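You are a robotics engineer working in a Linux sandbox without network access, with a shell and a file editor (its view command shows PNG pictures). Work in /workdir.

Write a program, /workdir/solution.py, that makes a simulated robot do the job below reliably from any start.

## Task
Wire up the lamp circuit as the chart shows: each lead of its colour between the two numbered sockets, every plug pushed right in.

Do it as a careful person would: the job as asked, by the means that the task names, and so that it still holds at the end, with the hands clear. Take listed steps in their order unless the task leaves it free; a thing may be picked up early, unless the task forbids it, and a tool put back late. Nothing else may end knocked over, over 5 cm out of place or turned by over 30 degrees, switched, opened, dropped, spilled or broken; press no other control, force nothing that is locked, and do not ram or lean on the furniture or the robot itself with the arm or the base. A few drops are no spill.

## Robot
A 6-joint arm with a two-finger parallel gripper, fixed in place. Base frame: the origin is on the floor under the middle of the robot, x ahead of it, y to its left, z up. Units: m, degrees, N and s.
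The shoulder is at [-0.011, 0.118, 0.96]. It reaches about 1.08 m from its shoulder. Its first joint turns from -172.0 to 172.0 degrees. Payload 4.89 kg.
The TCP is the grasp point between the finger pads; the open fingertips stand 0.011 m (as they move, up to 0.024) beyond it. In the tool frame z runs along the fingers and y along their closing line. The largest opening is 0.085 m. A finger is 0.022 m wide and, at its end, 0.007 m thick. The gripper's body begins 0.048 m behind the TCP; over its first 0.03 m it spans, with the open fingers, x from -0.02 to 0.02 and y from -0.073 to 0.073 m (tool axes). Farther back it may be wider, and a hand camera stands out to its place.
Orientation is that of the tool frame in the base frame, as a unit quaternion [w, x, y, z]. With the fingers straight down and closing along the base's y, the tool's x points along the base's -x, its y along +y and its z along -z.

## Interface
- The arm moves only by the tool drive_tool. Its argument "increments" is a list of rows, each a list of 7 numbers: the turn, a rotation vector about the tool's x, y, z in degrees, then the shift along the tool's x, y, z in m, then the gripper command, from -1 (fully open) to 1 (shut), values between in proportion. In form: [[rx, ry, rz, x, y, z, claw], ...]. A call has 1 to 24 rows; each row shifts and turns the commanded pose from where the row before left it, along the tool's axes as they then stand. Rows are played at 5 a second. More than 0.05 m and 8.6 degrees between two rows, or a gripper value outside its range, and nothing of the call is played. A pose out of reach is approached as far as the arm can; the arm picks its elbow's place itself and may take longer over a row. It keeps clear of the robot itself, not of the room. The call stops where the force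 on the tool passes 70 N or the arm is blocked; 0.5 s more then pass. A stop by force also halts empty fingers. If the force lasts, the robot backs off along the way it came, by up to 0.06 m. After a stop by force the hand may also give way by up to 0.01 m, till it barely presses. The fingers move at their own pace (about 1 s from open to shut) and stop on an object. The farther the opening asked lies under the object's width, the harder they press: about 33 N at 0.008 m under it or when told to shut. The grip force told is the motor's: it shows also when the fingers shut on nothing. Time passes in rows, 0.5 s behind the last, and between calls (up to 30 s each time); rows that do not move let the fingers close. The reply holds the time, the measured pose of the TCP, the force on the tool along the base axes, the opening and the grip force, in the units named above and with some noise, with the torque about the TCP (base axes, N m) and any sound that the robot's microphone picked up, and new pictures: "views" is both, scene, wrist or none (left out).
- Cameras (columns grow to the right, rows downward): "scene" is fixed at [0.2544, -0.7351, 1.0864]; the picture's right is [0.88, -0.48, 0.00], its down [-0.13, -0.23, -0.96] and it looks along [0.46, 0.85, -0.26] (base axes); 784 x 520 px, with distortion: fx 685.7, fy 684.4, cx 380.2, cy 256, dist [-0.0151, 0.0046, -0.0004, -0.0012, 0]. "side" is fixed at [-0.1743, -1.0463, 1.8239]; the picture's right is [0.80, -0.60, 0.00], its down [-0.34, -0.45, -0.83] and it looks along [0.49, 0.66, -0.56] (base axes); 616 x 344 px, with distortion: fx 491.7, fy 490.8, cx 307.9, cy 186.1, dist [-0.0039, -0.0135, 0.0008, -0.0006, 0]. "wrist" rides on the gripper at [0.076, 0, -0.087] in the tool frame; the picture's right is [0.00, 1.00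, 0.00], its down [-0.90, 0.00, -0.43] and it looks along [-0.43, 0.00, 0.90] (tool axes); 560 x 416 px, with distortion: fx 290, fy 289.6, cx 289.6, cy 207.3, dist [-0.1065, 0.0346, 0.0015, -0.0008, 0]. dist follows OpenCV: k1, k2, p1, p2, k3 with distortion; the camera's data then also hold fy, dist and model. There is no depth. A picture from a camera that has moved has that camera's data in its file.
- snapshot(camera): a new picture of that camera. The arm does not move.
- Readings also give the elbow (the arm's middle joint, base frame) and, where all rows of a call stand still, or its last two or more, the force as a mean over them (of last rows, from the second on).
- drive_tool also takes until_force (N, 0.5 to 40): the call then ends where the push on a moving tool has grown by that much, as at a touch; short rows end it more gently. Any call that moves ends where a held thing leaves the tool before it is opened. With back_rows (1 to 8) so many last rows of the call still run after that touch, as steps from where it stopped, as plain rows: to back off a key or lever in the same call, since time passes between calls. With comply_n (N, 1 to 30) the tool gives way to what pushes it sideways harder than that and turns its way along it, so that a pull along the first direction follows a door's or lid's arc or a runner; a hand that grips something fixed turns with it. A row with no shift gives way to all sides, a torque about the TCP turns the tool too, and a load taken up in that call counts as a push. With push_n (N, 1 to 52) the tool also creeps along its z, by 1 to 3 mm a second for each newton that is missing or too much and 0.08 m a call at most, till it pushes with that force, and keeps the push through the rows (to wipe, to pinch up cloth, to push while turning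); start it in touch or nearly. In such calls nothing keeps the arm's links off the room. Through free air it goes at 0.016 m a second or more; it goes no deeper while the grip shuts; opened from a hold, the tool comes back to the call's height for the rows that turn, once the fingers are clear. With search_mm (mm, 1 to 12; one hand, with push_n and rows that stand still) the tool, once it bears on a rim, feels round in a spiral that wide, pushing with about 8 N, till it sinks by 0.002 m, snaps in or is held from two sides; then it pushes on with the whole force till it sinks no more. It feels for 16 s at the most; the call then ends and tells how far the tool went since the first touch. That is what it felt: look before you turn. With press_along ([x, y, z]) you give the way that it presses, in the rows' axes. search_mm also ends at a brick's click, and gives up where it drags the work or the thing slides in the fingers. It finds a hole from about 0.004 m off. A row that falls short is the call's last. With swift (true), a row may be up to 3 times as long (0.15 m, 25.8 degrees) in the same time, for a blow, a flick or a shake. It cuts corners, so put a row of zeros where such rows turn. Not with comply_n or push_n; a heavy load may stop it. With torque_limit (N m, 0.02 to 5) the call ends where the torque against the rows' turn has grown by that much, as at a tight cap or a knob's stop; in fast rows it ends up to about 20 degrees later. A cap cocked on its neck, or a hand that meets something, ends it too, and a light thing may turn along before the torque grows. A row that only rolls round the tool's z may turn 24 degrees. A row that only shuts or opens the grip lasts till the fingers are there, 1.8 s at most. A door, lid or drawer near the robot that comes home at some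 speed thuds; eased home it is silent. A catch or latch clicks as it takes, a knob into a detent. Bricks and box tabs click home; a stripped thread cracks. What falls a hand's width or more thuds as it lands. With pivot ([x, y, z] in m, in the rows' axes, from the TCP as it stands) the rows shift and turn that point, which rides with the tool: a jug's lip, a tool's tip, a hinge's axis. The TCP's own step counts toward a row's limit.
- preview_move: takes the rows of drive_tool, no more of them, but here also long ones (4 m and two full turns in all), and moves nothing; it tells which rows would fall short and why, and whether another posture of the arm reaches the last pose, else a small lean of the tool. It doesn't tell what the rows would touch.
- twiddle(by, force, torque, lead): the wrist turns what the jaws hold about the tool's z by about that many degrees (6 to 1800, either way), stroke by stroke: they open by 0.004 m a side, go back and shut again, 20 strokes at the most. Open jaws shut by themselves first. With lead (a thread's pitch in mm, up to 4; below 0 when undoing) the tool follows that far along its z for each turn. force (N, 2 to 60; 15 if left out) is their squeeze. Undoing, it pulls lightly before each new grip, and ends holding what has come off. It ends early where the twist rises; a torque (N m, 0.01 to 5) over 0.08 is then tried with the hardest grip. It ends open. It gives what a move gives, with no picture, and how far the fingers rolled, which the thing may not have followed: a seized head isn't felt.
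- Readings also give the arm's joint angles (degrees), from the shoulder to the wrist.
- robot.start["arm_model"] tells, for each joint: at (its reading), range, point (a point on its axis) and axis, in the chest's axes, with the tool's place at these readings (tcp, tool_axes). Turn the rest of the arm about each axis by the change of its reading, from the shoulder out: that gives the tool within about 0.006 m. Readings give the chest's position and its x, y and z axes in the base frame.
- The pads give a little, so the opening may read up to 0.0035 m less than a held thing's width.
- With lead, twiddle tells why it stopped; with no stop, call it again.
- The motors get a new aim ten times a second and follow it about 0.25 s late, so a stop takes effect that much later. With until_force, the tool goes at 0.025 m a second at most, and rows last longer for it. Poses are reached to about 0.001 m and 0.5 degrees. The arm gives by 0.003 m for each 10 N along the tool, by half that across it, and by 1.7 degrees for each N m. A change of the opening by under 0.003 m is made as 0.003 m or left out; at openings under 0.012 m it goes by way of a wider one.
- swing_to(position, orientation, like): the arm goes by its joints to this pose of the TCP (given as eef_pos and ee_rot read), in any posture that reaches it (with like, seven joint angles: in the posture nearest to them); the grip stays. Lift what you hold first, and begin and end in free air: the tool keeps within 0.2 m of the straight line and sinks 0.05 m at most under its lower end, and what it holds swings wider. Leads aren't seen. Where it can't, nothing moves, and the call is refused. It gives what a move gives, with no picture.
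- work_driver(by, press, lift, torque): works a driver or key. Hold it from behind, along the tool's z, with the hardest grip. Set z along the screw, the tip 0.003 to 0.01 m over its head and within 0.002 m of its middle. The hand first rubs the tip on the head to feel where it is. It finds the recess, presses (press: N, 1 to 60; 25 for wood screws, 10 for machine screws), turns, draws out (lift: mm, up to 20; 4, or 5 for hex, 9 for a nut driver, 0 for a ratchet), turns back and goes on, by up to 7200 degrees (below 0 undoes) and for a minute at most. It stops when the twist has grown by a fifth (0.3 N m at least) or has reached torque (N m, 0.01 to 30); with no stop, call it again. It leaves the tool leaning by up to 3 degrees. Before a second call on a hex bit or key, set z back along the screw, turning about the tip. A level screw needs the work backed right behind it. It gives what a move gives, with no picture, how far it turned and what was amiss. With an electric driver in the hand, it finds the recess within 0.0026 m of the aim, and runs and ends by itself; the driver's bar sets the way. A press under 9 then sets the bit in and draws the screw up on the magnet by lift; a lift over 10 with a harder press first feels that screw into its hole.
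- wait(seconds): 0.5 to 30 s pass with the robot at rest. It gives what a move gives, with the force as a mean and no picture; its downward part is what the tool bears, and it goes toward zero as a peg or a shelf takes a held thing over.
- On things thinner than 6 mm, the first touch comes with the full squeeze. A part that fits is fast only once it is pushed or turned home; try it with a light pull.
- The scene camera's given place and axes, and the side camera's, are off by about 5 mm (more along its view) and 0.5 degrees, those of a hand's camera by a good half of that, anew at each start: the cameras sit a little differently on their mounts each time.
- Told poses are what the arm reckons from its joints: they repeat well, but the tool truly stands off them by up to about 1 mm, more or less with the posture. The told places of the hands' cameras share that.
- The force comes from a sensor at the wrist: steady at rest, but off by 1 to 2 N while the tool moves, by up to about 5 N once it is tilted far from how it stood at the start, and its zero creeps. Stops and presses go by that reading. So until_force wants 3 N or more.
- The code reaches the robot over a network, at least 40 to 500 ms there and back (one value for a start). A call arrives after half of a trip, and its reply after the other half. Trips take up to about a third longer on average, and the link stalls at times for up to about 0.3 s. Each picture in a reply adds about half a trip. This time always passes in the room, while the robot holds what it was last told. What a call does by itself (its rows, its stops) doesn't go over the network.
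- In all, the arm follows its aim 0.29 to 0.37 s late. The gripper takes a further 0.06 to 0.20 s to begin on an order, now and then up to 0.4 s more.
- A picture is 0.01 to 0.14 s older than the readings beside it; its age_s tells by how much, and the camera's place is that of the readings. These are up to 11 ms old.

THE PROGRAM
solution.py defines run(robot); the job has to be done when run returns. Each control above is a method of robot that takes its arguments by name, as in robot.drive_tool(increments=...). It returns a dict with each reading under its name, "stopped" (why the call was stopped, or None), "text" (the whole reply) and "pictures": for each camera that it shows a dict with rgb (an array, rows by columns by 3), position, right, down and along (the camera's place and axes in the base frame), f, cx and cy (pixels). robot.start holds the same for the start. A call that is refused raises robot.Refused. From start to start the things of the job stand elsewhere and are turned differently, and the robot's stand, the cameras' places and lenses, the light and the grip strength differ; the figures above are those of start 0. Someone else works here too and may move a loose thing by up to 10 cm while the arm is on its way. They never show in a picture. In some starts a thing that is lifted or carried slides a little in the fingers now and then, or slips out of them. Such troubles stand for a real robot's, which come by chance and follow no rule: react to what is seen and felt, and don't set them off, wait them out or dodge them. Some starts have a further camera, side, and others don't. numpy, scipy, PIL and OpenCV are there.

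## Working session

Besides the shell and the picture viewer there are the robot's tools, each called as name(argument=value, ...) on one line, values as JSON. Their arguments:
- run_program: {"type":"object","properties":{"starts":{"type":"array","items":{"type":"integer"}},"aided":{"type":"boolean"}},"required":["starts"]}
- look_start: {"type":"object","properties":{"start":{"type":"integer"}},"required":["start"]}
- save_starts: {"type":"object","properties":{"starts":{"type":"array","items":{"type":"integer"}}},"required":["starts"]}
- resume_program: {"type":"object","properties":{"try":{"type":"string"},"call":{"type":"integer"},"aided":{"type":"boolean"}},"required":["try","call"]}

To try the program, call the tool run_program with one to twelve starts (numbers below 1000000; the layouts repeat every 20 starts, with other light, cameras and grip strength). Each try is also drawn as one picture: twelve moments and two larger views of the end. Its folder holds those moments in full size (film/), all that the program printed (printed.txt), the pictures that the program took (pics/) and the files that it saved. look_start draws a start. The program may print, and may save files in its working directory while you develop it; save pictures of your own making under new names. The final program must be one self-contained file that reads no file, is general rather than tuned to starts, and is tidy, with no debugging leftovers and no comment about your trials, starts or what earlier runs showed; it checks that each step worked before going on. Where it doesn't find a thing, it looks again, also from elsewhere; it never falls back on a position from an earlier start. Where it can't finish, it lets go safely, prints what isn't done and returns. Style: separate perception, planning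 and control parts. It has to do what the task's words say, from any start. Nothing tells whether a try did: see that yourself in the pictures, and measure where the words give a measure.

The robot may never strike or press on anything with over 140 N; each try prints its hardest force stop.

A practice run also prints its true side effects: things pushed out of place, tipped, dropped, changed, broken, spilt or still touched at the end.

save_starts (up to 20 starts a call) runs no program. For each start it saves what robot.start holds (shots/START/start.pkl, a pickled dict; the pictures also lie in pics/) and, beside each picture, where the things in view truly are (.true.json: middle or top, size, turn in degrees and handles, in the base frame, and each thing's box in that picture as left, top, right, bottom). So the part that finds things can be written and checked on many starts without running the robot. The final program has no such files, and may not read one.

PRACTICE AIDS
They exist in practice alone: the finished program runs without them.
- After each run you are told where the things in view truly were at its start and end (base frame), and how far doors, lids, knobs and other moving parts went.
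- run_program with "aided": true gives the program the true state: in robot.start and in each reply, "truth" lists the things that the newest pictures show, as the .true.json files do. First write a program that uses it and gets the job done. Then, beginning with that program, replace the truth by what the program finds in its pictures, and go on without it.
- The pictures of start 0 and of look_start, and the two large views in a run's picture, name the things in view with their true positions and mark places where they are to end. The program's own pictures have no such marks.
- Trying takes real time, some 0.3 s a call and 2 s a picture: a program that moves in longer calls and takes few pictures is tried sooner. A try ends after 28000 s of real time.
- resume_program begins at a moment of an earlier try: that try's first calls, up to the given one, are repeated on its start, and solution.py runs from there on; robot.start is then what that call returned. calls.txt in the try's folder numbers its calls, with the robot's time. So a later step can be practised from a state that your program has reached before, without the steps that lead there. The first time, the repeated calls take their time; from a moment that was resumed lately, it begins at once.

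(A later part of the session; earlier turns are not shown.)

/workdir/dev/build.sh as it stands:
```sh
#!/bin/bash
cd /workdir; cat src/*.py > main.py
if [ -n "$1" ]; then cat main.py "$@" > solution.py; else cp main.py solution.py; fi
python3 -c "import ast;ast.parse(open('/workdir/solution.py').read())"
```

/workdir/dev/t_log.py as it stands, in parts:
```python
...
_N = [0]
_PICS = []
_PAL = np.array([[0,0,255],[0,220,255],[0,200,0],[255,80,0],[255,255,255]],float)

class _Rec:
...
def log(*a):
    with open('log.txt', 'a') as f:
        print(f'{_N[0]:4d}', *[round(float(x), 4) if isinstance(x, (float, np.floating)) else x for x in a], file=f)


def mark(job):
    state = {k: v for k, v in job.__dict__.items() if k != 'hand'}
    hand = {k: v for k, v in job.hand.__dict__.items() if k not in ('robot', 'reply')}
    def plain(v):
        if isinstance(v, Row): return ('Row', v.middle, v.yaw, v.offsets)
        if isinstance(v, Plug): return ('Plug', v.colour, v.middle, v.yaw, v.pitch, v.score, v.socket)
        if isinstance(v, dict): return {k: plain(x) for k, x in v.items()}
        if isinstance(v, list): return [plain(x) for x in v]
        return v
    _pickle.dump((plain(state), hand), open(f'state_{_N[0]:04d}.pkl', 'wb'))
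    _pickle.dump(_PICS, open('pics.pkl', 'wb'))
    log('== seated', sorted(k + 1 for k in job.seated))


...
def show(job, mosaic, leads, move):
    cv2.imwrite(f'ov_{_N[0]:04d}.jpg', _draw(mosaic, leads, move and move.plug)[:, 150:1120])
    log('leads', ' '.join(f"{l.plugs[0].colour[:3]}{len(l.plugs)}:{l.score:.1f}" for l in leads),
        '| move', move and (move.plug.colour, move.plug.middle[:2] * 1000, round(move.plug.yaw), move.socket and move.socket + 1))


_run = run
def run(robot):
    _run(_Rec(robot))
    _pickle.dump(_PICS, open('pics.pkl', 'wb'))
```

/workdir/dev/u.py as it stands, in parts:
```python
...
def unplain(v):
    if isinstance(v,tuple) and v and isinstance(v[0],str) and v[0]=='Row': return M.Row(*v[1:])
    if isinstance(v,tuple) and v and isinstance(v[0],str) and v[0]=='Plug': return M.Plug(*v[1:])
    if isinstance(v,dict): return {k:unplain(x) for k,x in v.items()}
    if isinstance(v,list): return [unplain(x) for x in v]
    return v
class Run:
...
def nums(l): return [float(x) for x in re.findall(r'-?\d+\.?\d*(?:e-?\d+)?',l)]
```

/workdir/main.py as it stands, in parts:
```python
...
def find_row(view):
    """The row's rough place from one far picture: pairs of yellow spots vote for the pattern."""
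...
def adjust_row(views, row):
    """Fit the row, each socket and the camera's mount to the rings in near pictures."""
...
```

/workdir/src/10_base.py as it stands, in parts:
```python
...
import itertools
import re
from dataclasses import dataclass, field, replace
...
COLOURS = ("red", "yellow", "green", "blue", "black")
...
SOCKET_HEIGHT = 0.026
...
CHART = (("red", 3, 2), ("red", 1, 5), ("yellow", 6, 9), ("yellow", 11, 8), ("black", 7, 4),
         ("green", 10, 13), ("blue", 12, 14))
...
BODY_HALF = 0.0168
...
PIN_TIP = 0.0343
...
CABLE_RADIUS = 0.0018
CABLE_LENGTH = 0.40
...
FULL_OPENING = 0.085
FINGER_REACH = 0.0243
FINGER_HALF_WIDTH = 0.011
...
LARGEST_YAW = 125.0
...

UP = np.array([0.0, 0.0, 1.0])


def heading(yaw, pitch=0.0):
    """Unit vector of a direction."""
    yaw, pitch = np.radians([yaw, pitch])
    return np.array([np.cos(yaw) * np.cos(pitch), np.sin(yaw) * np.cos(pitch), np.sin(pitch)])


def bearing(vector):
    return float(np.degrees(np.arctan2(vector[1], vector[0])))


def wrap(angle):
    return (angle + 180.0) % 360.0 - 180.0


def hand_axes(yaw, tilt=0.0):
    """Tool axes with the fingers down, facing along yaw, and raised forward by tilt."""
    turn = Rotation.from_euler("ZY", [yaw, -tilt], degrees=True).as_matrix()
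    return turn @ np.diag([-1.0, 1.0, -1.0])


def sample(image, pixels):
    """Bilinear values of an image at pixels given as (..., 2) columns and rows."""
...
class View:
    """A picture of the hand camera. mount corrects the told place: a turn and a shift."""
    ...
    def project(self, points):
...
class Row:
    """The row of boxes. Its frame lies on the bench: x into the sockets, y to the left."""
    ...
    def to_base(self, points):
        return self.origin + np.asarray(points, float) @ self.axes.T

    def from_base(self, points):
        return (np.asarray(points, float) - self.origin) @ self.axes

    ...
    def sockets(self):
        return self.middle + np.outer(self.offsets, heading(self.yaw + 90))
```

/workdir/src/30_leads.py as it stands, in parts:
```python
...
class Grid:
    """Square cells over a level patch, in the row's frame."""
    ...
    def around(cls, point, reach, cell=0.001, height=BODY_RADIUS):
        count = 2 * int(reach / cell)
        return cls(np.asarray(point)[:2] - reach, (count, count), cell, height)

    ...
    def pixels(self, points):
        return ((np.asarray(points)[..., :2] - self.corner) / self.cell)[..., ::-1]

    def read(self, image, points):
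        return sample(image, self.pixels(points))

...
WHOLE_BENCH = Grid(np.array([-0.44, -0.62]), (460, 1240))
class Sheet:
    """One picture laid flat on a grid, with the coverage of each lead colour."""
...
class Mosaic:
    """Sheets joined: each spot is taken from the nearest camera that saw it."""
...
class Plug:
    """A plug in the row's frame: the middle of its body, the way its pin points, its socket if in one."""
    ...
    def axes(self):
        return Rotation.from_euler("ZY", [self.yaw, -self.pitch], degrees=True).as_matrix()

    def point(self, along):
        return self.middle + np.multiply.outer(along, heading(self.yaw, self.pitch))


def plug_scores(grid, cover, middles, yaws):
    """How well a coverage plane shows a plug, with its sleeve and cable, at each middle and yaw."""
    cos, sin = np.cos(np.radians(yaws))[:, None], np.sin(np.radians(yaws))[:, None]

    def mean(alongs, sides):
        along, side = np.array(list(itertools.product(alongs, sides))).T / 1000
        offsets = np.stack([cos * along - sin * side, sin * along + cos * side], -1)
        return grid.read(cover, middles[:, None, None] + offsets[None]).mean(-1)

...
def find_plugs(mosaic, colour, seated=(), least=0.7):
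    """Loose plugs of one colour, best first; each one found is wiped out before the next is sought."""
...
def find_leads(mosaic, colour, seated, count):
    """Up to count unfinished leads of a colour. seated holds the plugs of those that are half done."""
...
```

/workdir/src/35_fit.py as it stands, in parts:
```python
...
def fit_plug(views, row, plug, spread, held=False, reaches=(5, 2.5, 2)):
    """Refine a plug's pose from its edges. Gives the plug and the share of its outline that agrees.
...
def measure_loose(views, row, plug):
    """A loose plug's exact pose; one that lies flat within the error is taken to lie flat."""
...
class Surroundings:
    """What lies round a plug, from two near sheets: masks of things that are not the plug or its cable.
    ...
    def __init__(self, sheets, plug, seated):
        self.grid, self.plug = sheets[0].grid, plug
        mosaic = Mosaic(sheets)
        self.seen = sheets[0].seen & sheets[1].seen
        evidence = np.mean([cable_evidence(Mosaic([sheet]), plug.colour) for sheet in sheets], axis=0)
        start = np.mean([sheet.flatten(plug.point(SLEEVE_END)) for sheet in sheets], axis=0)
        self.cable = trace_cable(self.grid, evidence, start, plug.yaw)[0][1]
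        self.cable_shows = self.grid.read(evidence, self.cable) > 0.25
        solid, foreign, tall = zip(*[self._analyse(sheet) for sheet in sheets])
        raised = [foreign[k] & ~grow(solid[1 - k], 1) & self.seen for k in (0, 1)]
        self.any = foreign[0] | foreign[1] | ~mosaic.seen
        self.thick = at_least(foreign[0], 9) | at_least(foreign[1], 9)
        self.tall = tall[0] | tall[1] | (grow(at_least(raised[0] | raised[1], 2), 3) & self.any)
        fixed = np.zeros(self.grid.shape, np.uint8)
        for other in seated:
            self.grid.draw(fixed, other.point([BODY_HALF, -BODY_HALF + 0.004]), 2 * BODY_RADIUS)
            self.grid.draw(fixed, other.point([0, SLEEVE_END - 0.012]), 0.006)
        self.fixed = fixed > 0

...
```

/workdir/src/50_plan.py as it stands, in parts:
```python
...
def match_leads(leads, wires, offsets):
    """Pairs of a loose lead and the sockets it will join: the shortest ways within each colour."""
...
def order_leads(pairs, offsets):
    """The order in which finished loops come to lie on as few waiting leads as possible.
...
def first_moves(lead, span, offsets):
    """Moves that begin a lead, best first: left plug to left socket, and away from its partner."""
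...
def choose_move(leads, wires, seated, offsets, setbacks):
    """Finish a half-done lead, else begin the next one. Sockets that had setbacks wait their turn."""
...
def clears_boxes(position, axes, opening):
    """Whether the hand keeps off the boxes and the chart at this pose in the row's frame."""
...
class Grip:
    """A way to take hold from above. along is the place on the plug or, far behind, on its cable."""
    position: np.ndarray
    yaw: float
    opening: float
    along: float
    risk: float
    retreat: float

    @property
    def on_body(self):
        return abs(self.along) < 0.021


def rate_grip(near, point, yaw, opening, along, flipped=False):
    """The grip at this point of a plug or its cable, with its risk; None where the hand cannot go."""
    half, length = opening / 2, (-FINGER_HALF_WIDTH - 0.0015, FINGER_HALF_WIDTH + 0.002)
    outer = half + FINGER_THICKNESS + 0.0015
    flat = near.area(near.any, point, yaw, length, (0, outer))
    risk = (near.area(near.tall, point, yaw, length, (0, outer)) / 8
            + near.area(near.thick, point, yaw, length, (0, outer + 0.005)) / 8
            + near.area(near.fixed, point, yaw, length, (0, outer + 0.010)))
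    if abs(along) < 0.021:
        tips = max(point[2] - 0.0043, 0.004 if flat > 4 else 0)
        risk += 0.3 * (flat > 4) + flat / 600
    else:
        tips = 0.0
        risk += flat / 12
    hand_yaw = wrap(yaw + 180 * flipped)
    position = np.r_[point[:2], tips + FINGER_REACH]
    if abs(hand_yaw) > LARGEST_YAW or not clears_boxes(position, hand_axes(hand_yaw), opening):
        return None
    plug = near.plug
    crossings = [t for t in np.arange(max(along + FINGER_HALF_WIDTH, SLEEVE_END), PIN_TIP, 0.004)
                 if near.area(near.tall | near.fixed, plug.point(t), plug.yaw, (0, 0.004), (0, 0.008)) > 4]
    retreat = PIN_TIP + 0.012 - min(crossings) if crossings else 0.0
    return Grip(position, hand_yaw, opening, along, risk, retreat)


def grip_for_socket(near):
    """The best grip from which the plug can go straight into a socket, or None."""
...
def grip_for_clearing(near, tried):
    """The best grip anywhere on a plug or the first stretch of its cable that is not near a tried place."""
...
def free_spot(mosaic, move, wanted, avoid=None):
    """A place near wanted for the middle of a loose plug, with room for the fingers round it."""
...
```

View /workdir/v/a.png

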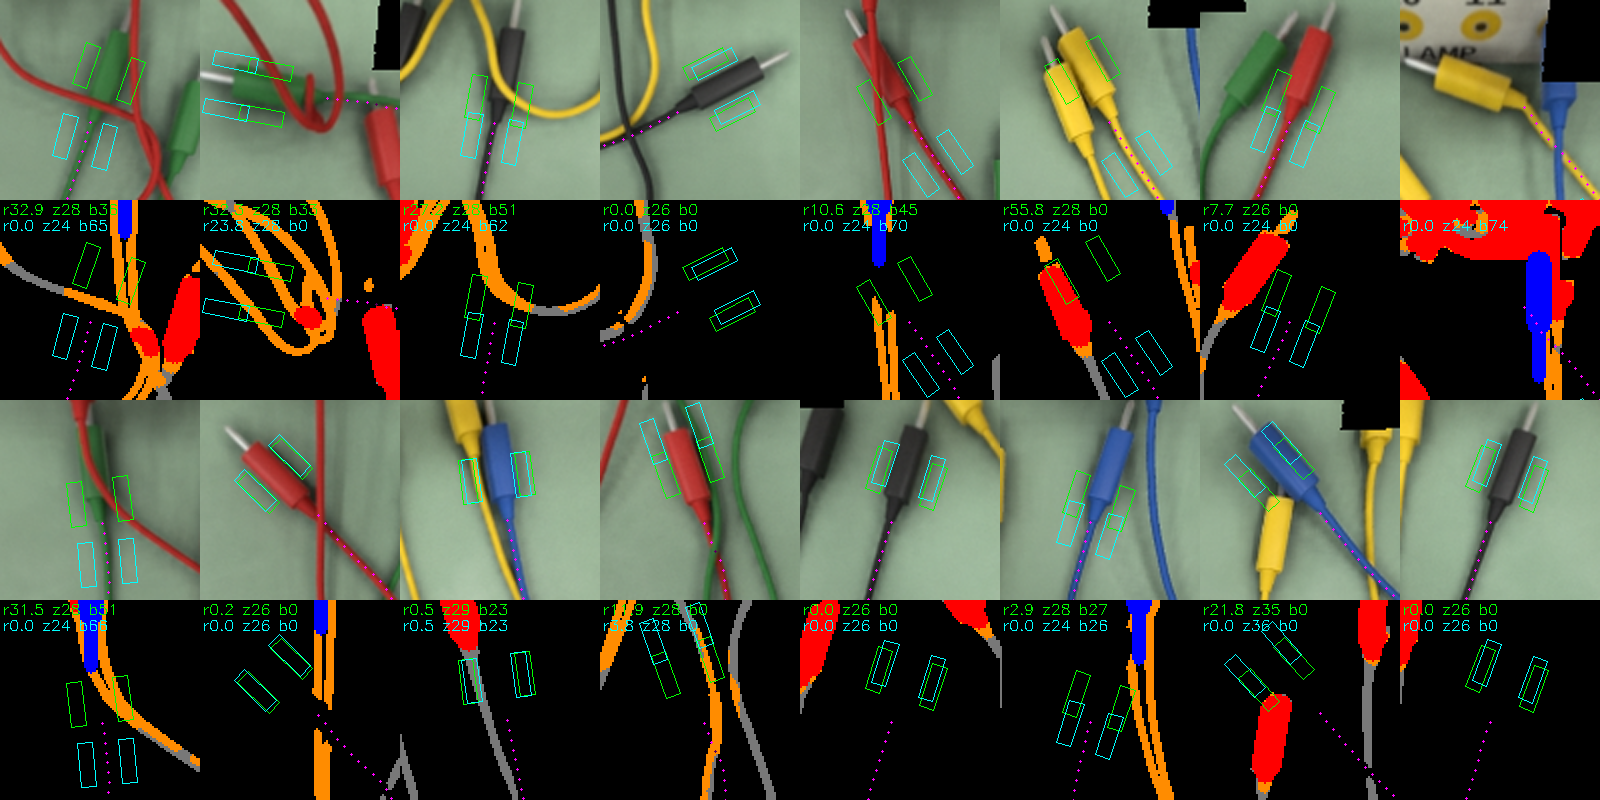

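```bash
cd /workdir && python3 - <<'EOF'
s=open('src/30_leads.py').read()
s=s.replace('''        return self.middle + np.multiply.outer(along, heading(self.yaw, self.pitch))
''','''        return self.middle + np.multiply.outer(along, heading(self.yaw, self.pitch))

    def moved(self, turn, shift):
        way = turn @ heading(self.yaw, self.pitch)
        return replace(self, middle=turn @ self.middle + shift, yaw=bearing(way), pitch=np.degrees(np.arcsin(way[2])))
''')
open('src/30_leads.py','w').write(s)
s=open('src/10_base.py').read()
s=s.replace('''def hand_axes(yaw, tilt=0.0):
    """Tool axes with the fingers down, facing along yaw, and raised forward by tilt."""
    turn = Rotation.from_euler("ZY", [yaw, -tilt], degrees=True).as_matrix()
    return turn @ np.diag([-1.0, 1.0, -1.0])
''','''def attitude(yaw, pitch=0.0):
    """The turn that takes x to a direction, without roll."""
    return Rotation.from_euler("ZY", [yaw, -pitch], degrees=True).as_matrix()


def hand_axes(yaw, tilt=0.0):
    """Tool axes with the fingers down, facing along yaw, and raised forward by tilt."""
    return attitude(yaw, tilt) @ FINGERS_DOWN
''').replace('''UP = np.array([0.0, 0.0, 1.0])
''','''UP = np.array([0.0, 0.0, 1.0])
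AHEAD = np.array([1.0, 0.0, 0.0])
FINGERS_DOWN = np.diag([-1.0, 1.0, -1.0])
''')
open('src/10_base.py','w').write(s)
s=open('src/30_leads.py').read()
s=s.replace('''Rotation.from_euler("ZY", [self.yaw, -self.pitch], degrees=True).as_matrix()''','attitude(self.yaw, self.pitch)')
open('src/30_leads.py','w').write(s)
EOF
cat > src/60_hand.py <<'EOF'


# ======================================================================== control: the hand


class Hand:
    """Straight moves in the row's frame. The robot adds up steps, so the aim is kept here too."""

    def __init__(self, robot):
        self.robot, self.reply = robot, robot.start
        self.row = Row(SOCKET_HEIGHT * UP, 0.0)
        self.mount = np.zeros(6)
        self.opening = FULL_OPENING
        self.sounds = []
        self.aim = self._measured()

    @property
    def position(self):
        return self.row.from_base(self._measured()[0])

    @property
    def turn(self):
        """The hand's turn away from fingers down and facing the sockets."""
        return self.row.axes.T @ self._measured()[1] @ FINGERS_DOWN

    @property
    def force(self):
        return np.array(self.reply["force"], float) @ self.row.axes

    @property
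    def width(self):
        return self.reply["grip_width"]

    def _measured(self):
        w, x, y, z = self.reply["ee_rot"]
        return np.array(self.reply["eef_pos"], float), Rotation.from_quat([x, y, z, w]).as_matrix()

    def _drive(self, steps, **options):
        claw = 1 - 2 * self.opening / FULL_OPENING
        self.reply = self.robot.drive_tool(increments=[[*map(float, step), claw] for step in steps], **options)
        self.sounds += re.findall(r"[a-z]+", str(self.reply.get("heard") or ""))
        if self.reply["stopped"]:
            self.aim = self._measured()
        return not self.reply["stopped"]

    def _move(self, goal, goal_axes, step, guard):
        position, axes = self.aim
        shift, turn = goal - position, Rotation.from_matrix(axes.T @ goal_axes).as_rotvec()
        count = int(np.ceil(max(np.linalg.norm(shift) / step, np.degrees(np.linalg.norm(turn)) / 8, 1)))
        steps = [np.r_[np.degrees(turn), shift @ axes @ Rotation.from_rotvec(turn * k / count).as_matrix()] / count
                 for k in range(count)]
        for first in range(0, count, 24):
            if not self._drive(steps[first:first + 24], **({"until_force": guard} if guard else {})):
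                return False
        self.aim = goal, goal_axes
        if np.linalg.norm(self._measured()[0] - goal) > 0.02:
            self.aim = self._measured()
            return False
        return True

    def go(self, position, yaw=0.0, tilt=0.0, step=0.045, guard=None):
        """Go straight to a pose; with guard, stop at that force. True on arrival."""
        return self._move(self.row.to_base(position), self.row.axes @ hand_axes(yaw, tilt), step, guard)

    def shift(self, vector, step=0.02, guard=None):
        return self._move(self.aim[0] + self.row.axes @ vector, self.aim[1], step, guard)

    def set_opening(self, opening):
        self.opening = opening
        self._drive(np.zeros((2, 6)))

    def feel_for_hole(self, force):
        """Press ahead and feel round till the held pin sinks in."""
        ahead = self.row.axes[:, 0] @ self.aim[1]
        self._drive(np.zeros((4, 6)), push_n=force, search_mm=5, press_along=ahead.tolist())
        self.aim = self._measured()

    def look(self):
        self._drive(np.zeros((1, 6)), views="wrist")
        return View(self.reply["pictures"]["wrist"], self.mount)

    def in_hand(self, plug):
        """A plug's pose relative to the hand."""
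        return plug.moved(self.turn.T, -self.turn.T @ self.position)

    def in_row(self, held):
        return held.moved(self.turn, self.position)
EOF
cat > src/65_skills.py <<'EOF'


# ======================================================================== control: handling plugs

HOVER = 0.085
CARRY = 0.055
LANE = -0.10
SNAG_FORCE = 6


def holds_plug(hand):
    return 0.0095 < hand.width < 0.014


def let_go(hand):
    """Open a little and rise straight up."""
    hand.set_opening(max(hand.width + 0.008, 0.013))
    if not hand.shift(max(HOVER - hand.position[2], 0.02) * UP, guard=12):
        hand.shift(np.array([-0.015, 0, -0.003]), guard=12)
        hand.shift(max(HOVER - hand.position[2], 0.02) * UP, guard=12)


def take(hand, grip):
    """Lower the fingers round a plug or cable and shut them. False if they are stopped or hold the wrong thing."""
    hand.opening = grip.opening
    above = np.r_[grip.position[:2], max(0.065, grip.position[2] + 0.02)]
    if not (hand.go(above + 0.025 * UP, grip.yaw) and hand.go(above, grip.yaw, step=0.015)):
        return False
    near_bench = grip.position + 0.016 * UP
    hand.go(near_bench + above - hand.position, grip.yaw, guard=4)
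    touch = 0.0 if grip.on_body else 0.003
    hand.shift(grip.position - touch * UP - hand.position, step=0.003, guard=4)
    log('take', (hand.position - grip.position) * 1000, hand.force)
    if hand.position[2] > grip.position[2] + 0.003:
        let_go(hand)
        return False
    hand.set_opening(0.0)
    log('shut', hand.width, hand.force)
    if holds_plug(hand) if grip.on_body else 0.0006 < hand.width < 0.009:
        return True
    let_go(hand)
    return False


def lift_out(hand, grip):
    """Draw what is held back from under anything that lies across it, then lift it."""
    back = -heading(grip.way) * min(grip.retreat, max(hand.position[0] + 0.31, 0) / max(heading(grip.way)[0], 0.01))
    if grip.retreat and not (hand.shift(0.0015 * UP) and hand.shift(back, guard=SNAG_FORCE)):
        return False
    return hand.shift((CARRY - hand.position[2]) * UP, guard=SNAG_FORCE)


def follow(hand, path, yaw=0.0):
    """Carry something through points; False where it snags or is lost."""
    return all(hand.go(point, yaw, step=0.01, guard=SNAG_FORCE) for point in path)


def lay_down(hand, grip, held, spot, yaw):
    """Put the held plug's middle on a spot, last drawing it backward so that it trails straight."""
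    hand_yaw = float(np.clip(grip.yaw + wrap(yaw - held.yaw - grip.yaw), -LARGEST_YAW, LARGEST_YAW))
    place = np.r_[spot - (attitude(hand_yaw) @ held.middle)[:2], CARRY]
    place[0] = np.clip(place[0], -0.32, LANE)
    ahead = 0.0 if grip.on_body else 0.015
    follow(hand, [place + ahead * heading(hand_yaw + held.yaw)], hand_yaw)
    here = hand.position - ahead * heading(hand_yaw + held.yaw)
    hand.shift(np.r_[here[:2], FINGER_REACH + 0.002] - hand.position, step=0.004, guard=4)
    let_go(hand)


def carry_path(start, socket_side):
    """A low way to a socket: the lead stays flat on the bench and so keeps its shape."""
    return [np.array([min(start[0], LANE), start[1], CARRY]), np.array([LANE, socket_side, CARRY])]


def haul_path(start, socket_side, landing):
    """A way high enough for the whole lead to hang free, which then lays its other plug on landing."""
    high = CABLE_LENGTH + 0.08
    return [np.array([-0.13, start[1], high]), np.array([landing[0] + 0.07, landing[1], high]),
            np.array([landing[0] - 0.06, landing[1], high / 2]), np.array([LANE - 0.04, socket_side, 0.10]),
            np.array([LANE, socket_side, CARRY])]


class Insertion:
    """Puts the held plug into a socket. The pin's tip is steered by the measured pose of the hand."""

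    def __init__(self, hand, held, socket):
        self.hand, self.held = hand, held
        self.hole = np.array([0.0, hand.row.offsets[socket], SOCKET_HEIGHT])
        self.trim = np.zeros(3)

    @property
    def tip(self):
        return self.hand.in_row(self.held).point(PIN_TIP) - self.hole

    def pose(self, depth):
        yaw, tilt = -self.held.yaw, -self.held.pitch
        return self.hole + depth * AHEAD + self.trim - attitude(yaw, tilt) @ self.held.point(PIN_TIP), yaw, tilt

    def go(self, depth, **options):
        return self.hand.go(*self.pose(depth), **options)

    def sight(self):
        """See how the plug lies in the fingers and where the socket is beside its pin."""
        hand = self.hand
        if not self.go(-0.035, step=0.01, guard=SNAG_FORCE) and np.abs(self.tip + 0.035 * AHEAD).max() > 0.005:
            return False
        view = hand.look()
        plug, agreement = measure_held(view, hand.row, hand.in_row(self.held))
        log('sight', (hand.in_hand(plug).middle - self.held.middle) * 1000, round(hand.in_hand(plug).yaw, 1), round(hand.in_hand(plug).pitch - self.held.pitch, 1), round(agreement, 2))
        if agreement > 0.45:
            self.held = hand.in_hand(plug)
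        ring = ring_beside_pin(view, hand.row, self.hole)
        log('ring', ring and round(ring * 1000, 1))
        self.hole[1] += ring or 0.0
        position, yaw, tilt = self.pose(PIN_TIP - BODY_HALF)
        return holds_plug(hand) and abs(tilt) < 30 and clears_boxes(position, hand_axes(yaw, tilt), hand.width)

    def enter(self):
        for depth in (-0.010, -0.006, -0.003):
            self.go(depth, step=0.004, guard=SNAG_FORCE)
            self.trim[1:] -= 0.8 * self.tip[1:]
        log('front', self.tip * 1000, self.trim * 1000)
        self.go(0.008, step=0.002, guard=8)
        log('enter', self.tip * 1000, self.hand.force)
        if self.tip[0] < 0.004:
            before = self.tip[0]
            self.hand.feel_for_hole(12)
            log('search', self.tip * 1000, self.hand.force)
            if self.tip[0] < max(before + 0.002, 0.003) or np.abs(self.tip[1:]).max() > 0.008:
                return False
        self.trim[1:] = self.tip[1:]
        return holds_plug(self.hand)

    def press_home(self):
        """Push till the plug snaps in, and a little more. The fingers stay off the box."""
        hand = self.hand
        hand.sounds.clear()
        depth = PIN_TIP - BODY_HALF
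        for _ in range(12):
            snapped = "snap" in hand.sounds
            self.go(depth, step=0.003)
            log('push', depth, self.tip * 1000, hand.force, hand.sounds)
            if snapped or hand.force[0] < -45 or hand.position[0] > -FINGER_HALF_WIDTH - 0.003:
                break
            depth += 0.002
        hand.shift(0.0003 * hand.force[0] * AHEAD * 0.6, step=0.003)
        return "snap" in hand.sounds
EOF
cat >> src/35_fit.py <<'EOF'


def measure_held(view, row, plug):
    """The held plug's exact pose. If it is not about where it was gripped, it is sought more widely."""
    best, agreement = fit_plug([view], row, plug, (0.001, 0.001, 0.0008, 1.0, 3), held=True, reaches=(4, 2.5, 2))
    if agreement > 0.75:
        return best, agreement
    pivot = plug.point(-0.005)
    for along, pitch in itertools.product((0, -0.004, 0.004), (0, -8, 8, -17, 17)):
        way = heading(plug.yaw, plug.pitch + pitch)
        guess = replace(plug, middle=pivot + (0.005 + along) * way, pitch=plug.pitch + pitch)
        trial, share = fit_plug([view], row, guess, (0.003, 0.001, 0.001, 1.0, 6), held=True, reaches=(6, 3, 2))
        if share > agreement + 0.1:
            best, agreement = trial, share
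    return best, agreement


def ring_beside_pin(view, row, hole):
    """How far left of its expected place a socket shows between the fingers, or None."""
    cell = 0.0002
    steps = np.arange(-35, 36) * cell
    spots = hole + steps[None, :, None] * np.array([0, 1, 0]) + steps[:, None, None] * UP
    patch = sample(view.rgb.mean(-1), view.project(row.to_base(spots)))
    radius = np.hypot(*np.mgrid[-20:21, -20:21]) * cell
    template = np.float32(np.exp(-0.5 * ((radius - 0.003) / 0.0008) ** 2) - np.clip((0.0024 - radius) / 0.001, 0, 1))
    match = cv2.matchTemplate(patch, template, cv2.TM_CCOEFF_NORMED, mask=np.float32(radius < 0.0036))
    line, column = np.unravel_index(np.argmax(np.nan_to_num(match, posinf=0)), match.shape)
    ring_beside_pin.last = match.max(), (line - 15) * cell
    return (column - 15) * cell if match[line, column] > 0.7 and 0 < column < 30 else None
EOF
python3 - <<'EOF'
s=open('/workdir/src/50_plan.py').read()
s=s.replace('''    """A way to take hold from above. along is the place on the plug or, far behind, on its cable."""
    position: np.ndarray
    yaw: float
''','''    """A way to take hold from above. along is the place on the plug or, far behind, on its cable.

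    way is where the lead points there; retreat is how far to draw it back before lifting it.
    """
    position: np.ndarray
    yaw: float
    way: float
''').replace("Grip(position, hand_yaw, opening,","Grip(position, hand_yaw, yaw, opening,")
open('/workdir/src/50_plan.py','w').write(s)
EOF
cat > src/70_job.py <<'EOF'


# ======================================================================== job


class Job:
    def __init__(self, robot):
        self.hand = Hand(robot)
        self.row = None
        self.wires = [(colour, a - 1, b - 1) for colour, a, b in CHART]
        self.seated = {}
        self.setbacks = Counter()
        self.tried = []

    def survey(self):
        hand = self.hand
        hand.go([0.48, 0.05, 1.05], 0, 40)
        hand.row = find_row(hand.look())
        views = []
        for side, yaw, tilt, back, up in ((0.24, -25, 35, 0.10, 0.12), (0.22, 30, 5, 0.08, 0.12), (0, 0, 50, 0.11, 0.13),
                                          (-0.22, -30, 5, 0.08, 0.12), (-0.24, 25, 35, 0.10, 0.12)):
            hand.go(np.array([0, side, up]) - back * heading(yaw), yaw, tilt)
            views.append(hand.look())
        hand.row, hand.mount = adjust_row(views, hand.row)
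        self.row = hand.row

    def overview(self):
        hand = self.hand
        hand.opening = FULL_OPENING
        sheets = []
        for side in sorted((-0.3, 0.0, 0.3), key=lambda side: -side * hand.position[1]):
            hand.go([-0.235, side, 0.31])
            sheets.append(Sheet(hand.look(), self.row, WHOLE_BENCH, FULL_OPENING))
        return Mosaic(sheets)

    def seated_plugs(self):
        plugs = []
        for colour, *ends in self.wires:
            for k in ends:
                if k in self.seated:
                    plugs.append(Plug.seated(colour, self.row, k))
                    if all(e in self.seated for e in ends):
                        plugs[-1].score = 0
        return plugs

    def find_all_leads(self, mosaic):
        seated = self.seated_plugs()
        leads = []
        for colour in COLOURS:
            count = sum(c == colour and not all(k in self.seated for k in ends) for c, *ends in self.wires)
            if count:
                leads += find_leads(mosaic, colour, seated, count)
        return leads

    def near_views(self, point, yaw):
        """Two near pictures of a point, from left and right of a line through it."""
        hand, views = self.hand, []
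        left = heading(yaw + 90)
        for side in sorted((-0.035, 0.035), key=lambda side: -side * (hand.position - point) @ left):
            spot = point + side * left
            hand.go([min(spot[0] + 0.015, -0.035), spot[1], HOVER])
            views.append(hand.look())
        return views

    def surroundings(self, views, plug, middle):
        grid = Grid.around(middle, 0.12, height=CABLE_RADIUS)
        return Surroundings([Sheet(view, self.row, grid, FULL_OPENING) for view in views], plug, self.seated_plugs())

    def inspect(self, plug):
        """The plug's exact pose and what lies round it, or None if it is no longer there."""
        views = self.near_views(plug.middle, plug.yaw)
        sheets = [Sheet(view, self.row, Grid.around(plug.middle, 0.07), FULL_OPENING) for view in views]
        guesses = [found for sheet in sheets for found in find_plugs(Mosaic([sheet]), plug.colour, self.seated_plugs())
                   if np.linalg.norm(found.middle - plug.middle) < 0.02]
        fits = [measure_loose(views, self.row, guess) for guess in guesses + [plug]]
        plug, agreement = max(fits, key=lambda fit: fit[1] - 20 * max(np.linalg.norm((fit[0].middle - plug.middle)[:2]) - 0.008, 0))
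        log('fit', plug.middle * 1000, round(plug.yaw, 1), round(plug.pitch, 1), round(agreement, 2))
        return self.surroundings(views, plug, plug.middle) if agreement > 0.35 else None

    def clear(self, near, mosaic, move):
        """Move a plug that cannot be gripped where it lies to a free place."""
        hand, plug = self.hand, near.plug
        grip = grip_for_clearing(near, self.tried)
        if grip is None or grip.risk > 1:
            middle = np.r_[near.cable[8], 0]
            far = self.surroundings(self.near_views(middle, bearing(near.cable[4] - near.cable[12])), plug, middle)
            grip = min(filter(None, (grip, grip_for_clearing(far, self.tried))), key=lambda g: g.risk, default=None)
            show_near(far, [None, grip])
        if grip is None:
            return
        log('clear', grip)
        self.tried.append(grip.position)
        if take(hand, grip):
            held = hand.in_hand(plug)
            wanted = plug.middle - grip.retreat * heading(grip.way)
            wanted[1] += np.clip(self.row.offsets[move.socket] - wanted[1], -0.03, 0.03)
            spot = free_spot(mosaic, move, wanted, avoid=plug.middle)
            log('spot', spot * 1000)
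            lift_out(hand, grip)
            lay_down(hand, grip, held, spot, np.clip(plug.yaw, -25, 25))

    def plug_in(self, plug, grip, mosaic, move):
        hand, side, partner = self.hand, self.row.offsets[move.socket], move.partner
        if not take(hand, grip):
            return False
        held = hand.in_hand(plug)
        held = replace(held, middle=held.middle * (1, 0, 1), yaw=0.0)
        insertion = Insertion(hand, held, move.socket)
        if lift_out(hand, grip):
            path = carry_path(hand.position, side)
            if partner is not None and partner.socket is None and abs(partner.middle[1] - side) > 0.3:
                other = next(k for wire in self.wires if move.socket in wire[1:] for k in wire[1:] if k != move.socket)
                landing = free_spot(mosaic, move, np.array([-0.13, self.row.offsets[other]]))
                log('haul', landing * 1000)
                path = haul_path(hand.position, side, landing)
            if follow(hand, path) and insertion.sight() and insertion.enter():
                snapped = insertion.press_home()
                let_go(hand)
                log('in', snapped)
                return True
        log('failed', hand.position * 1000, hand.width, hand.force, hand.reply['stopped'])
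        if not holds_plug(hand):
            let_go(hand)
            return False
        if hand.position[0] > LANE:
            hand.shift((LANE - hand.position[0]) * AHEAD, step=0.005, guard=15)
        lay_down(hand, replace(grip, yaw=0.0), insertion.held, free_spot(mosaic, move, hand.position), 0.0)
        return False

    def work(self):
        if self.row is None:
            self.survey()
        for cycle in range(30):
            mark(self)
            mosaic = self.overview()
            leads = self.find_all_leads(mosaic)
            move = choose_move(leads, self.wires, self.seated, self.row.offsets, self.setbacks)
            show(self, mosaic, leads, move)
            if move is None:
                break
            near = self.inspect(move.plug)
            grip = near and grip_for_socket(near)
            if near:
                show_near(near, [grip, grip_for_clearing(near, self.tried)])
                log('grip', grip)
            if grip and grip.risk < 1.2 + 3 * self.setbacks[move.socket] and self.plug_in(near.plug, grip, mosaic, move):
                self.seated[move.socket] = move.plug.colour
                self.tried = []
                continue
            if near and not (grip and grip.risk < 1.2 + 3 * self.setbacks[move.socket]):
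                self.clear(near, mosaic, move)
            self.setbacks[move.socket] += 1


def run(robot):
    Job(robot).work()
EOF
sed -i 's/^import re$/import re\nfrom collections import Counter/' src/10_base.py
sed -i 's/        self.grid, self.plug = sheets\[0\].grid, plug/        self.sheets, self.grid, self.plug = sheets, sheets[0].grid, plug/' src/35_fit.py
python3 - <<'EOF'
s=open('/workdir/dev/t_log.py').read()
s=s.replace('''_run = run''','''def show_near(near, grips):
    g = near.grid; z = 2
    def P(pt):
        x, y = g.pixels(pt); return (int(round((g.shape[1] - 0.5 - x) * z)), int(round((g.shape[0] - 0.5 - y) * z)))
    im = np.uint8(np.clip(near.sheets[0].image[::-1, ::-1, ::-1] * np.array([135, 160, 138]), 0, 255))
    ov = np.zeros((*g.shape, 3), np.uint8); ov[near.any] = (120, 120, 120); ov[near.tall] = (0, 140, 255); ov[near.thick] = (0, 0, 255); ov[near.fixed] = (255, 0, 0)
    im, ov = cv2.resize(im, None, fx=z, fy=z), cv2.resize(ov[::-1, ::-1], None, fx=z, fy=z, interpolation=0)
    for t in (im, ov):
        for q, sh in zip(near.cable, near.cable_shows): cv2.circle(t, P(q), 1, (255, 0, 255) if sh else (90, 0, 90), -1)
        for k, (gr, col) in enumerate(zip(grips, ((0, 255, 0), (255, 255, 0)))):
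            if gr is None: continue
            for s in (1, -1):
                h = gr.opening / 2
                cv2.polylines(t, [np.int32([P(gr.position + a * heading(gr.yaw) + s * b * heading(gr.yaw + 90)) for a, b in ((-.011, h), (.011, h), (.011, h + .0075), (-.011, h + .0075))])], True, col, 1)
            cv2.putText(ov, f'{_N[0]} r{gr.risk:.1f}', (112, 134 + 16 * k), 0, 0.5, col, 1)
    cv2.imwrite(f'nr_{_N[0]:04d}.jpg', np.vstack([im[120:400, 110:370], ov[120:400, 110:370]]))


Grip.__repr__ = lambda g: f'at{g.position * 1000} yaw{g.yaw:.0f} o{g.opening * 1000:.0f} s{g.along * 1000:.0f} r{g.risk:.1f} b{g.retreat * 1000:.0f}'
_run = run''')
s=s.replace("if k not in ('robot', 'reply')}","if k in ('mount', 'opening', 'aim')}")
s=s.replace("        if isinstance(v, dict): return","        if isinstance(v, Counter): return v\n        if isinstance(v, dict): return")
s=s.replace("    _pickle.dump(_PICS, open('pics.pkl', 'wb'))\n    log('== s","    _pickle.dump(_PICS, open('pics.pkl', 'wb'))\n    _JOB[:] = [job]\n    log('== s").replace("_PICS = []","_PICS = []\n_JOB = []")
s=s.replace("    _run(_Rec(robot))\n    _pickle.dump(_PICS, open('pics.pkl', 'wb'))","    try:\n        _run(_Rec(robot))\n    finally:\n        _pickle.dump(_PICS, open('pics.pkl', 'wb'))\n        print('seated', _JOB and len(_JOB[0].seated), 'setbacks', _JOB and sum(_JOB[0].setbacks.values()))")
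s=s.replace("move.socket and move.socket + 1","move.socket + 1")
open('/workdir/dev/t_log.py','w').write(s)
EOF
sed -i 's/    if isinstance(v,dict): return {k:unplain/    if type(v) is dict: return {k:unplain/' dev/u.py
dev/build.sh; python3 - <<'EOF'
import sys; sys.path[:0]=['/workdir/dev']
from u import *
for name in ['008_start0','008_start3','008_start4']:
    R=Run(name); out=[]
    for l in R.log:
        if ' leads' in l and "('" in l: k=int(nums(l)[-1]); k=max(k-1,0)
        if ' front ' in l:
            n=int(nums(l)[0]); r=M.ring_beside_pin(R.view(n),R.row,np.array([0,R.row.offsets[k],0.026])); m=M.ring_beside_pin.last
            out.append(f'{k+1}:{r and round(r*1e3,1)}({m[0]:.2f},{m[1]*1e3:.1f})')
    print(*out)
R=Run('008_start0'); b=M.Mosaic([M.Sheet(R.view(k),R.row,M.WHOLE_BENCH,0.085) for k in (7,8,9)])
leads=[l for c,n in zip(M.COLOURS,(2,2,1,1,1)) for l in M.find_leads(b,c,[],n)]
wires=[(c,a-1,b_-1) for c,a,b_ in M.CHART]; t=time.time()
for lead,span in M.order_leads(M.match_leads(leads,wires,R.row.offsets),R.row.offsets):
    print([(m.plug.colour,round(m.plug.middle[1],3),m.socket+1) for m in M.first_moves(lead,span,R.row.offsets)])
print(time.time()-t)
EOF
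```

```text
2:0.0(0.96,-0.8) 3:0.4(0.94,-0.4) 14:None(0.46,0.2) 12:0.0(0.94,-0.2) 11:0.2(0.93,0.0) 8:-0.2(0.81,0.2) 10:None(0.48,3.0) 10:0.0(0.96,-0.4) 13:None(0.45,2.8) 5:0.2(0.97,-0.6) 1:0.0(0.95,-0.6) 6:-0.2(0.93,-0.2) 9:-0.2(0.96,-0.2) 7:0.4(0.80,0.0) 4:None(0.22,-3.0)
2:-0.2(0.91,0.0) 3:0.2(0.90,0.0) 14:0.4(0.85,0.2) 12:0.4(0.90,-0.2) 12:0.2(0.91,0.0) 11:0.2(0.91,-0.2)
14:0.4(0.81,-0.2) 14:0.4(0.94,-0.2) 14:0.4(0.89,-0.4) 12:-0.4(0.82,-0.2) 2:0.4(0.96,-0.2) 3:0.2(0.81,0.2) 3:0.2(0.99,0.0) 5:0.4(0.96,-0.4) 1:0.0(0.75,0.6) 7:0.4(0.77,0.4) 7:0.4(0.95,0.0)
[('blue', np.float64(-0.29), 12), ('blue', np.float64(-0.328), 14)]
[('green', np.float64(0.195), 13), ('green', np.float64(0.235), 10)]
[('red', np.float64(0.311), 3), ('red', np.float64(0.347), 2)]
[('red', np.float64(0.138), 1), ('red', np.float64(0.095), 5)]
[('black', np.float64(-0.069), 4), ('black', np.float64(-0.114), 7)]
[('yellow', np.float64(-0.175), 8), ('yellow', np.float64(-0.214), 11)]
[('yellow', np.float64(0.002), 9), ('yellow', np.float64(0.041), 6)]
0.06896305084228516
```

```bash
cd /workdir && dev/build.sh dev/t_log.py
```

```text
(no output)
```

run_program(starts=[0,3,4])

```text
start 0: the program ran to its end; ended at 1049 s after 554 calls; force stops 2, the hardest at 87 N; side effects: none; picture: runs/010_start0/film.png
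truly, at the start (base frame, m): red lead middle [0.588, 0.113, 0.742]; red plug middle [0.708, 0.163, 0.746], turned -77.0 degrees; red plug middle [0.718, 0.12, 0.746], turned -77.0 degrees; red lead middle [0.619, 0.298, 0.744]; red plug middle [0.724, 0.372, 0.746], turned -68.0 degrees; red plug middle [0.744, 0.337, 0.746], turned -68.0 degrees; yellow lead middle [0.541, -0.115, 0.742]; yellow plug middle [0.666, -0.152, 0.746], turned -116.0 degrees; yellow plug middle [0.646, -0.192, 0.746], turned -116.0 degrees; yellow lead middle [0.6, -0.01, 0.742]; yellow plug middle [0.704, 0.067, 0.746], turned -64.0 degrees; yellow plug middle [0.724, 0.028, 0.746], turned -63.0 degrees; black lead middle [0.53, -0.036, 0.742]; black plug middle [0.659, -0.044, 0.747], turned -104.0 degrees; black plug middle [0.65, -0.089, 0.746], turned -100.0 degrees; green lead middle [0.636, 0.287, 0.743]
truly, at the end (base frame, m): red lead middle [0.718, 0.252, 0.753]; red plug middle [0.832, 0.368, 0.766], turned -90.0 degrees; red plug middle [0.831, 0.13, 0.766], turned -90.0 degrees; red lead middle [0.706, 0.273, 0.753]; red plug middle [0.832, 0.249, 0.766], turned 90.0 degrees; red plug middle [0.832, 0.316, 0.766], turned 90.0 degrees; yellow lead middle [0.707, -0.1, 0.75]; yellow plug middle [0.831, -0.041, 0.766], turned -90.0 degrees; yellow plug middle [0.831, -0.17, 0.766], turned -90.0 degrees; yellow lead middle [0.678, 0.053, 0.746]; yellow plug middle [0.831, 0.078, 0.766], turned -90.0 degrees; yellow plug middle [0.763, -0.04, 0.746], turned -105.0 degrees; black lead middle [0.72, 0.077, 0.767]; black plug middle [0.831, 0.197, 0.766], turned -90.0 degrees; black plug middle [0.831, 0.011, 0.766], turned -90.0 degrees; green lead middle [0.707, -0.202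, 0.749]
seated 13 setbacks 6

start 3: the program ran to its end; ended at 1387 s after 722 calls; force stops 0; side effects: none; picture: runs/010_start3/film.png
truly, at the start (base frame, m): red lead middle [0.455, 0.188, 0.742]; red plug middle [0.584, 0.208, 0.746], turned -91.0 degrees; red plug middle [0.583, 0.164, 0.746], turned -91.0 degrees; red lead middle [0.511, 0.327, 0.743]; red plug middle [0.615, 0.406, 0.746], turned -61.0 degrees; red plug middle [0.633, 0.366, 0.746], turned -65.0 degrees; yellow lead middle [0.5, -0.168, 0.742]; yellow plug middle [0.629, -0.152, 0.746], turned -93.0 degrees; yellow plug middle [0.627, -0.196, 0.746], turned -93.0 degrees; yellow lead middle [0.452, 0.019, 0.742]; yellow plug middle [0.546, 0.109, 0.746], turned -56.0 degrees; yellow plug middle [0.57, 0.073, 0.746], turned -56.0 degrees; black lead middle [0.461, -0.028, 0.744]; black plug middle [0.584, 0.014, 0.746], turned -81.0 degrees; black plug middle [0.591, -0.029, 0.746], turned -82.0 degrees; green lead middle [0.455, 0.262, 0.743]
truly, at the end (base frame, m): red lead middle [0.569, 0.298, 0.752]; red plug middle [0.682, 0.418, 0.766], turned -90.0 degrees; red plug middle [0.682, 0.18, 0.766], turned -90.0 degrees; red lead middle [0.564, 0.352, 0.755]; red plug middle [0.682, 0.366, 0.766], turned 90.0 degrees; red plug middle [0.682, 0.299, 0.766], turned 90.0 degrees; yellow lead middle [0.559, -0.069, 0.752]; yellow plug middle [0.681, 0.009, 0.766], turned -90.0 degrees; yellow plug middle [0.681, -0.12, 0.766], turned -90.0 degrees; yellow lead middle [0.561, 0.034, 0.751]; yellow plug middle [0.681, 0.128, 0.766], turned -90.0 degrees; yellow plug middle [0.681, -0.054, 0.766], turned -90.0 degrees; black lead middle [0.561, 0.156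, 0.752]; black plug middle [0.682, 0.247, 0.766], turned -90.0 degrees; black plug middle [0.681, 0.061, 0.766], turned -90.0 degrees; green lead middle [0.569, -0.116, 0.749]
seated 14 setbacks 12

start 4: the program ran to its end; ended at 1352 s after 714 calls; force stops 2, the hardest at 111 N; side effects: none; picture: runs/010_start4/film.png
truly, at the start (base frame, m): red lead middle [0.587, -0.012, 0.742]; red plug middle [0.707, 0.039, 0.746], turned -77.0 degrees; red plug middle [0.717, -0.004, 0.746], turned -77.0 degrees; red lead middle [0.528, 0.195, 0.742]; red plug middle [0.649, 0.244, 0.746], turned -77.0 degrees; red plug middle [0.658, 0.201, 0.746], turned -77.0 degrees; yellow lead middle [0.593, -0.33, 0.743]; yellow plug middle [0.706, -0.273, 0.746], turned -77.0 degrees; yellow plug middle [0.725, -0.315, 0.746], turned -77.0 degrees; yellow lead middle [0.616, -0.087, 0.742]; yellow plug middle [0.745, -0.075, 0.746], turned -94.0 degrees; yellow plug middle [0.742, -0.119, 0.746], turned -94.0 degrees; black lead middle [0.584, -0.154, 0.742]; black plug middle [0.713, -0.172, 0.746], turned -107.0 degrees; black plug middle [0.7, -0.214, 0.746], turned -108.0 degrees; green lead middle [0.615, 0.179, 0.744]
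truly, at the end (base frame, m): red lead middle [0.669, 0.149, 0.751]; red plug middle [0.781, 0.268, 0.766], turned -90.0 degrees; red plug middle [0.781, 0.031, 0.766], turned -90.0 degrees; red lead middle [0.654, 0.186, 0.75]; red plug middle [0.781, 0.217, 0.766], turned -90.0 degrees; red plug middle [0.781, 0.15, 0.766], turned -90.0 degrees; yellow lead middle [0.661, -0.231, 0.755]; yellow plug middle [0.781, -0.14, 0.766], turned -90.0 degrees; yellow plug middle [0.778, -0.27, 0.766], turned -90.0 degrees; yellow lead middle [0.658, -0.114, 0.75]; yellow plug middle [0.776, -0.021, 0.765], turned -90.0 degrees; yellow plug middle [0.781, -0.204, 0.766], turned -90.0 degrees; black lead middle [0.662, 0.006, 0.749]; black plug middle [0.781, 0.097, 0.766], turned -90.0 degrees; black plug middle [0.781, -0.088, 0.766], turned -90.0 degrees; green lead middle [0.665, -0.328, 0.754]
seated 14 setbacks 11
```

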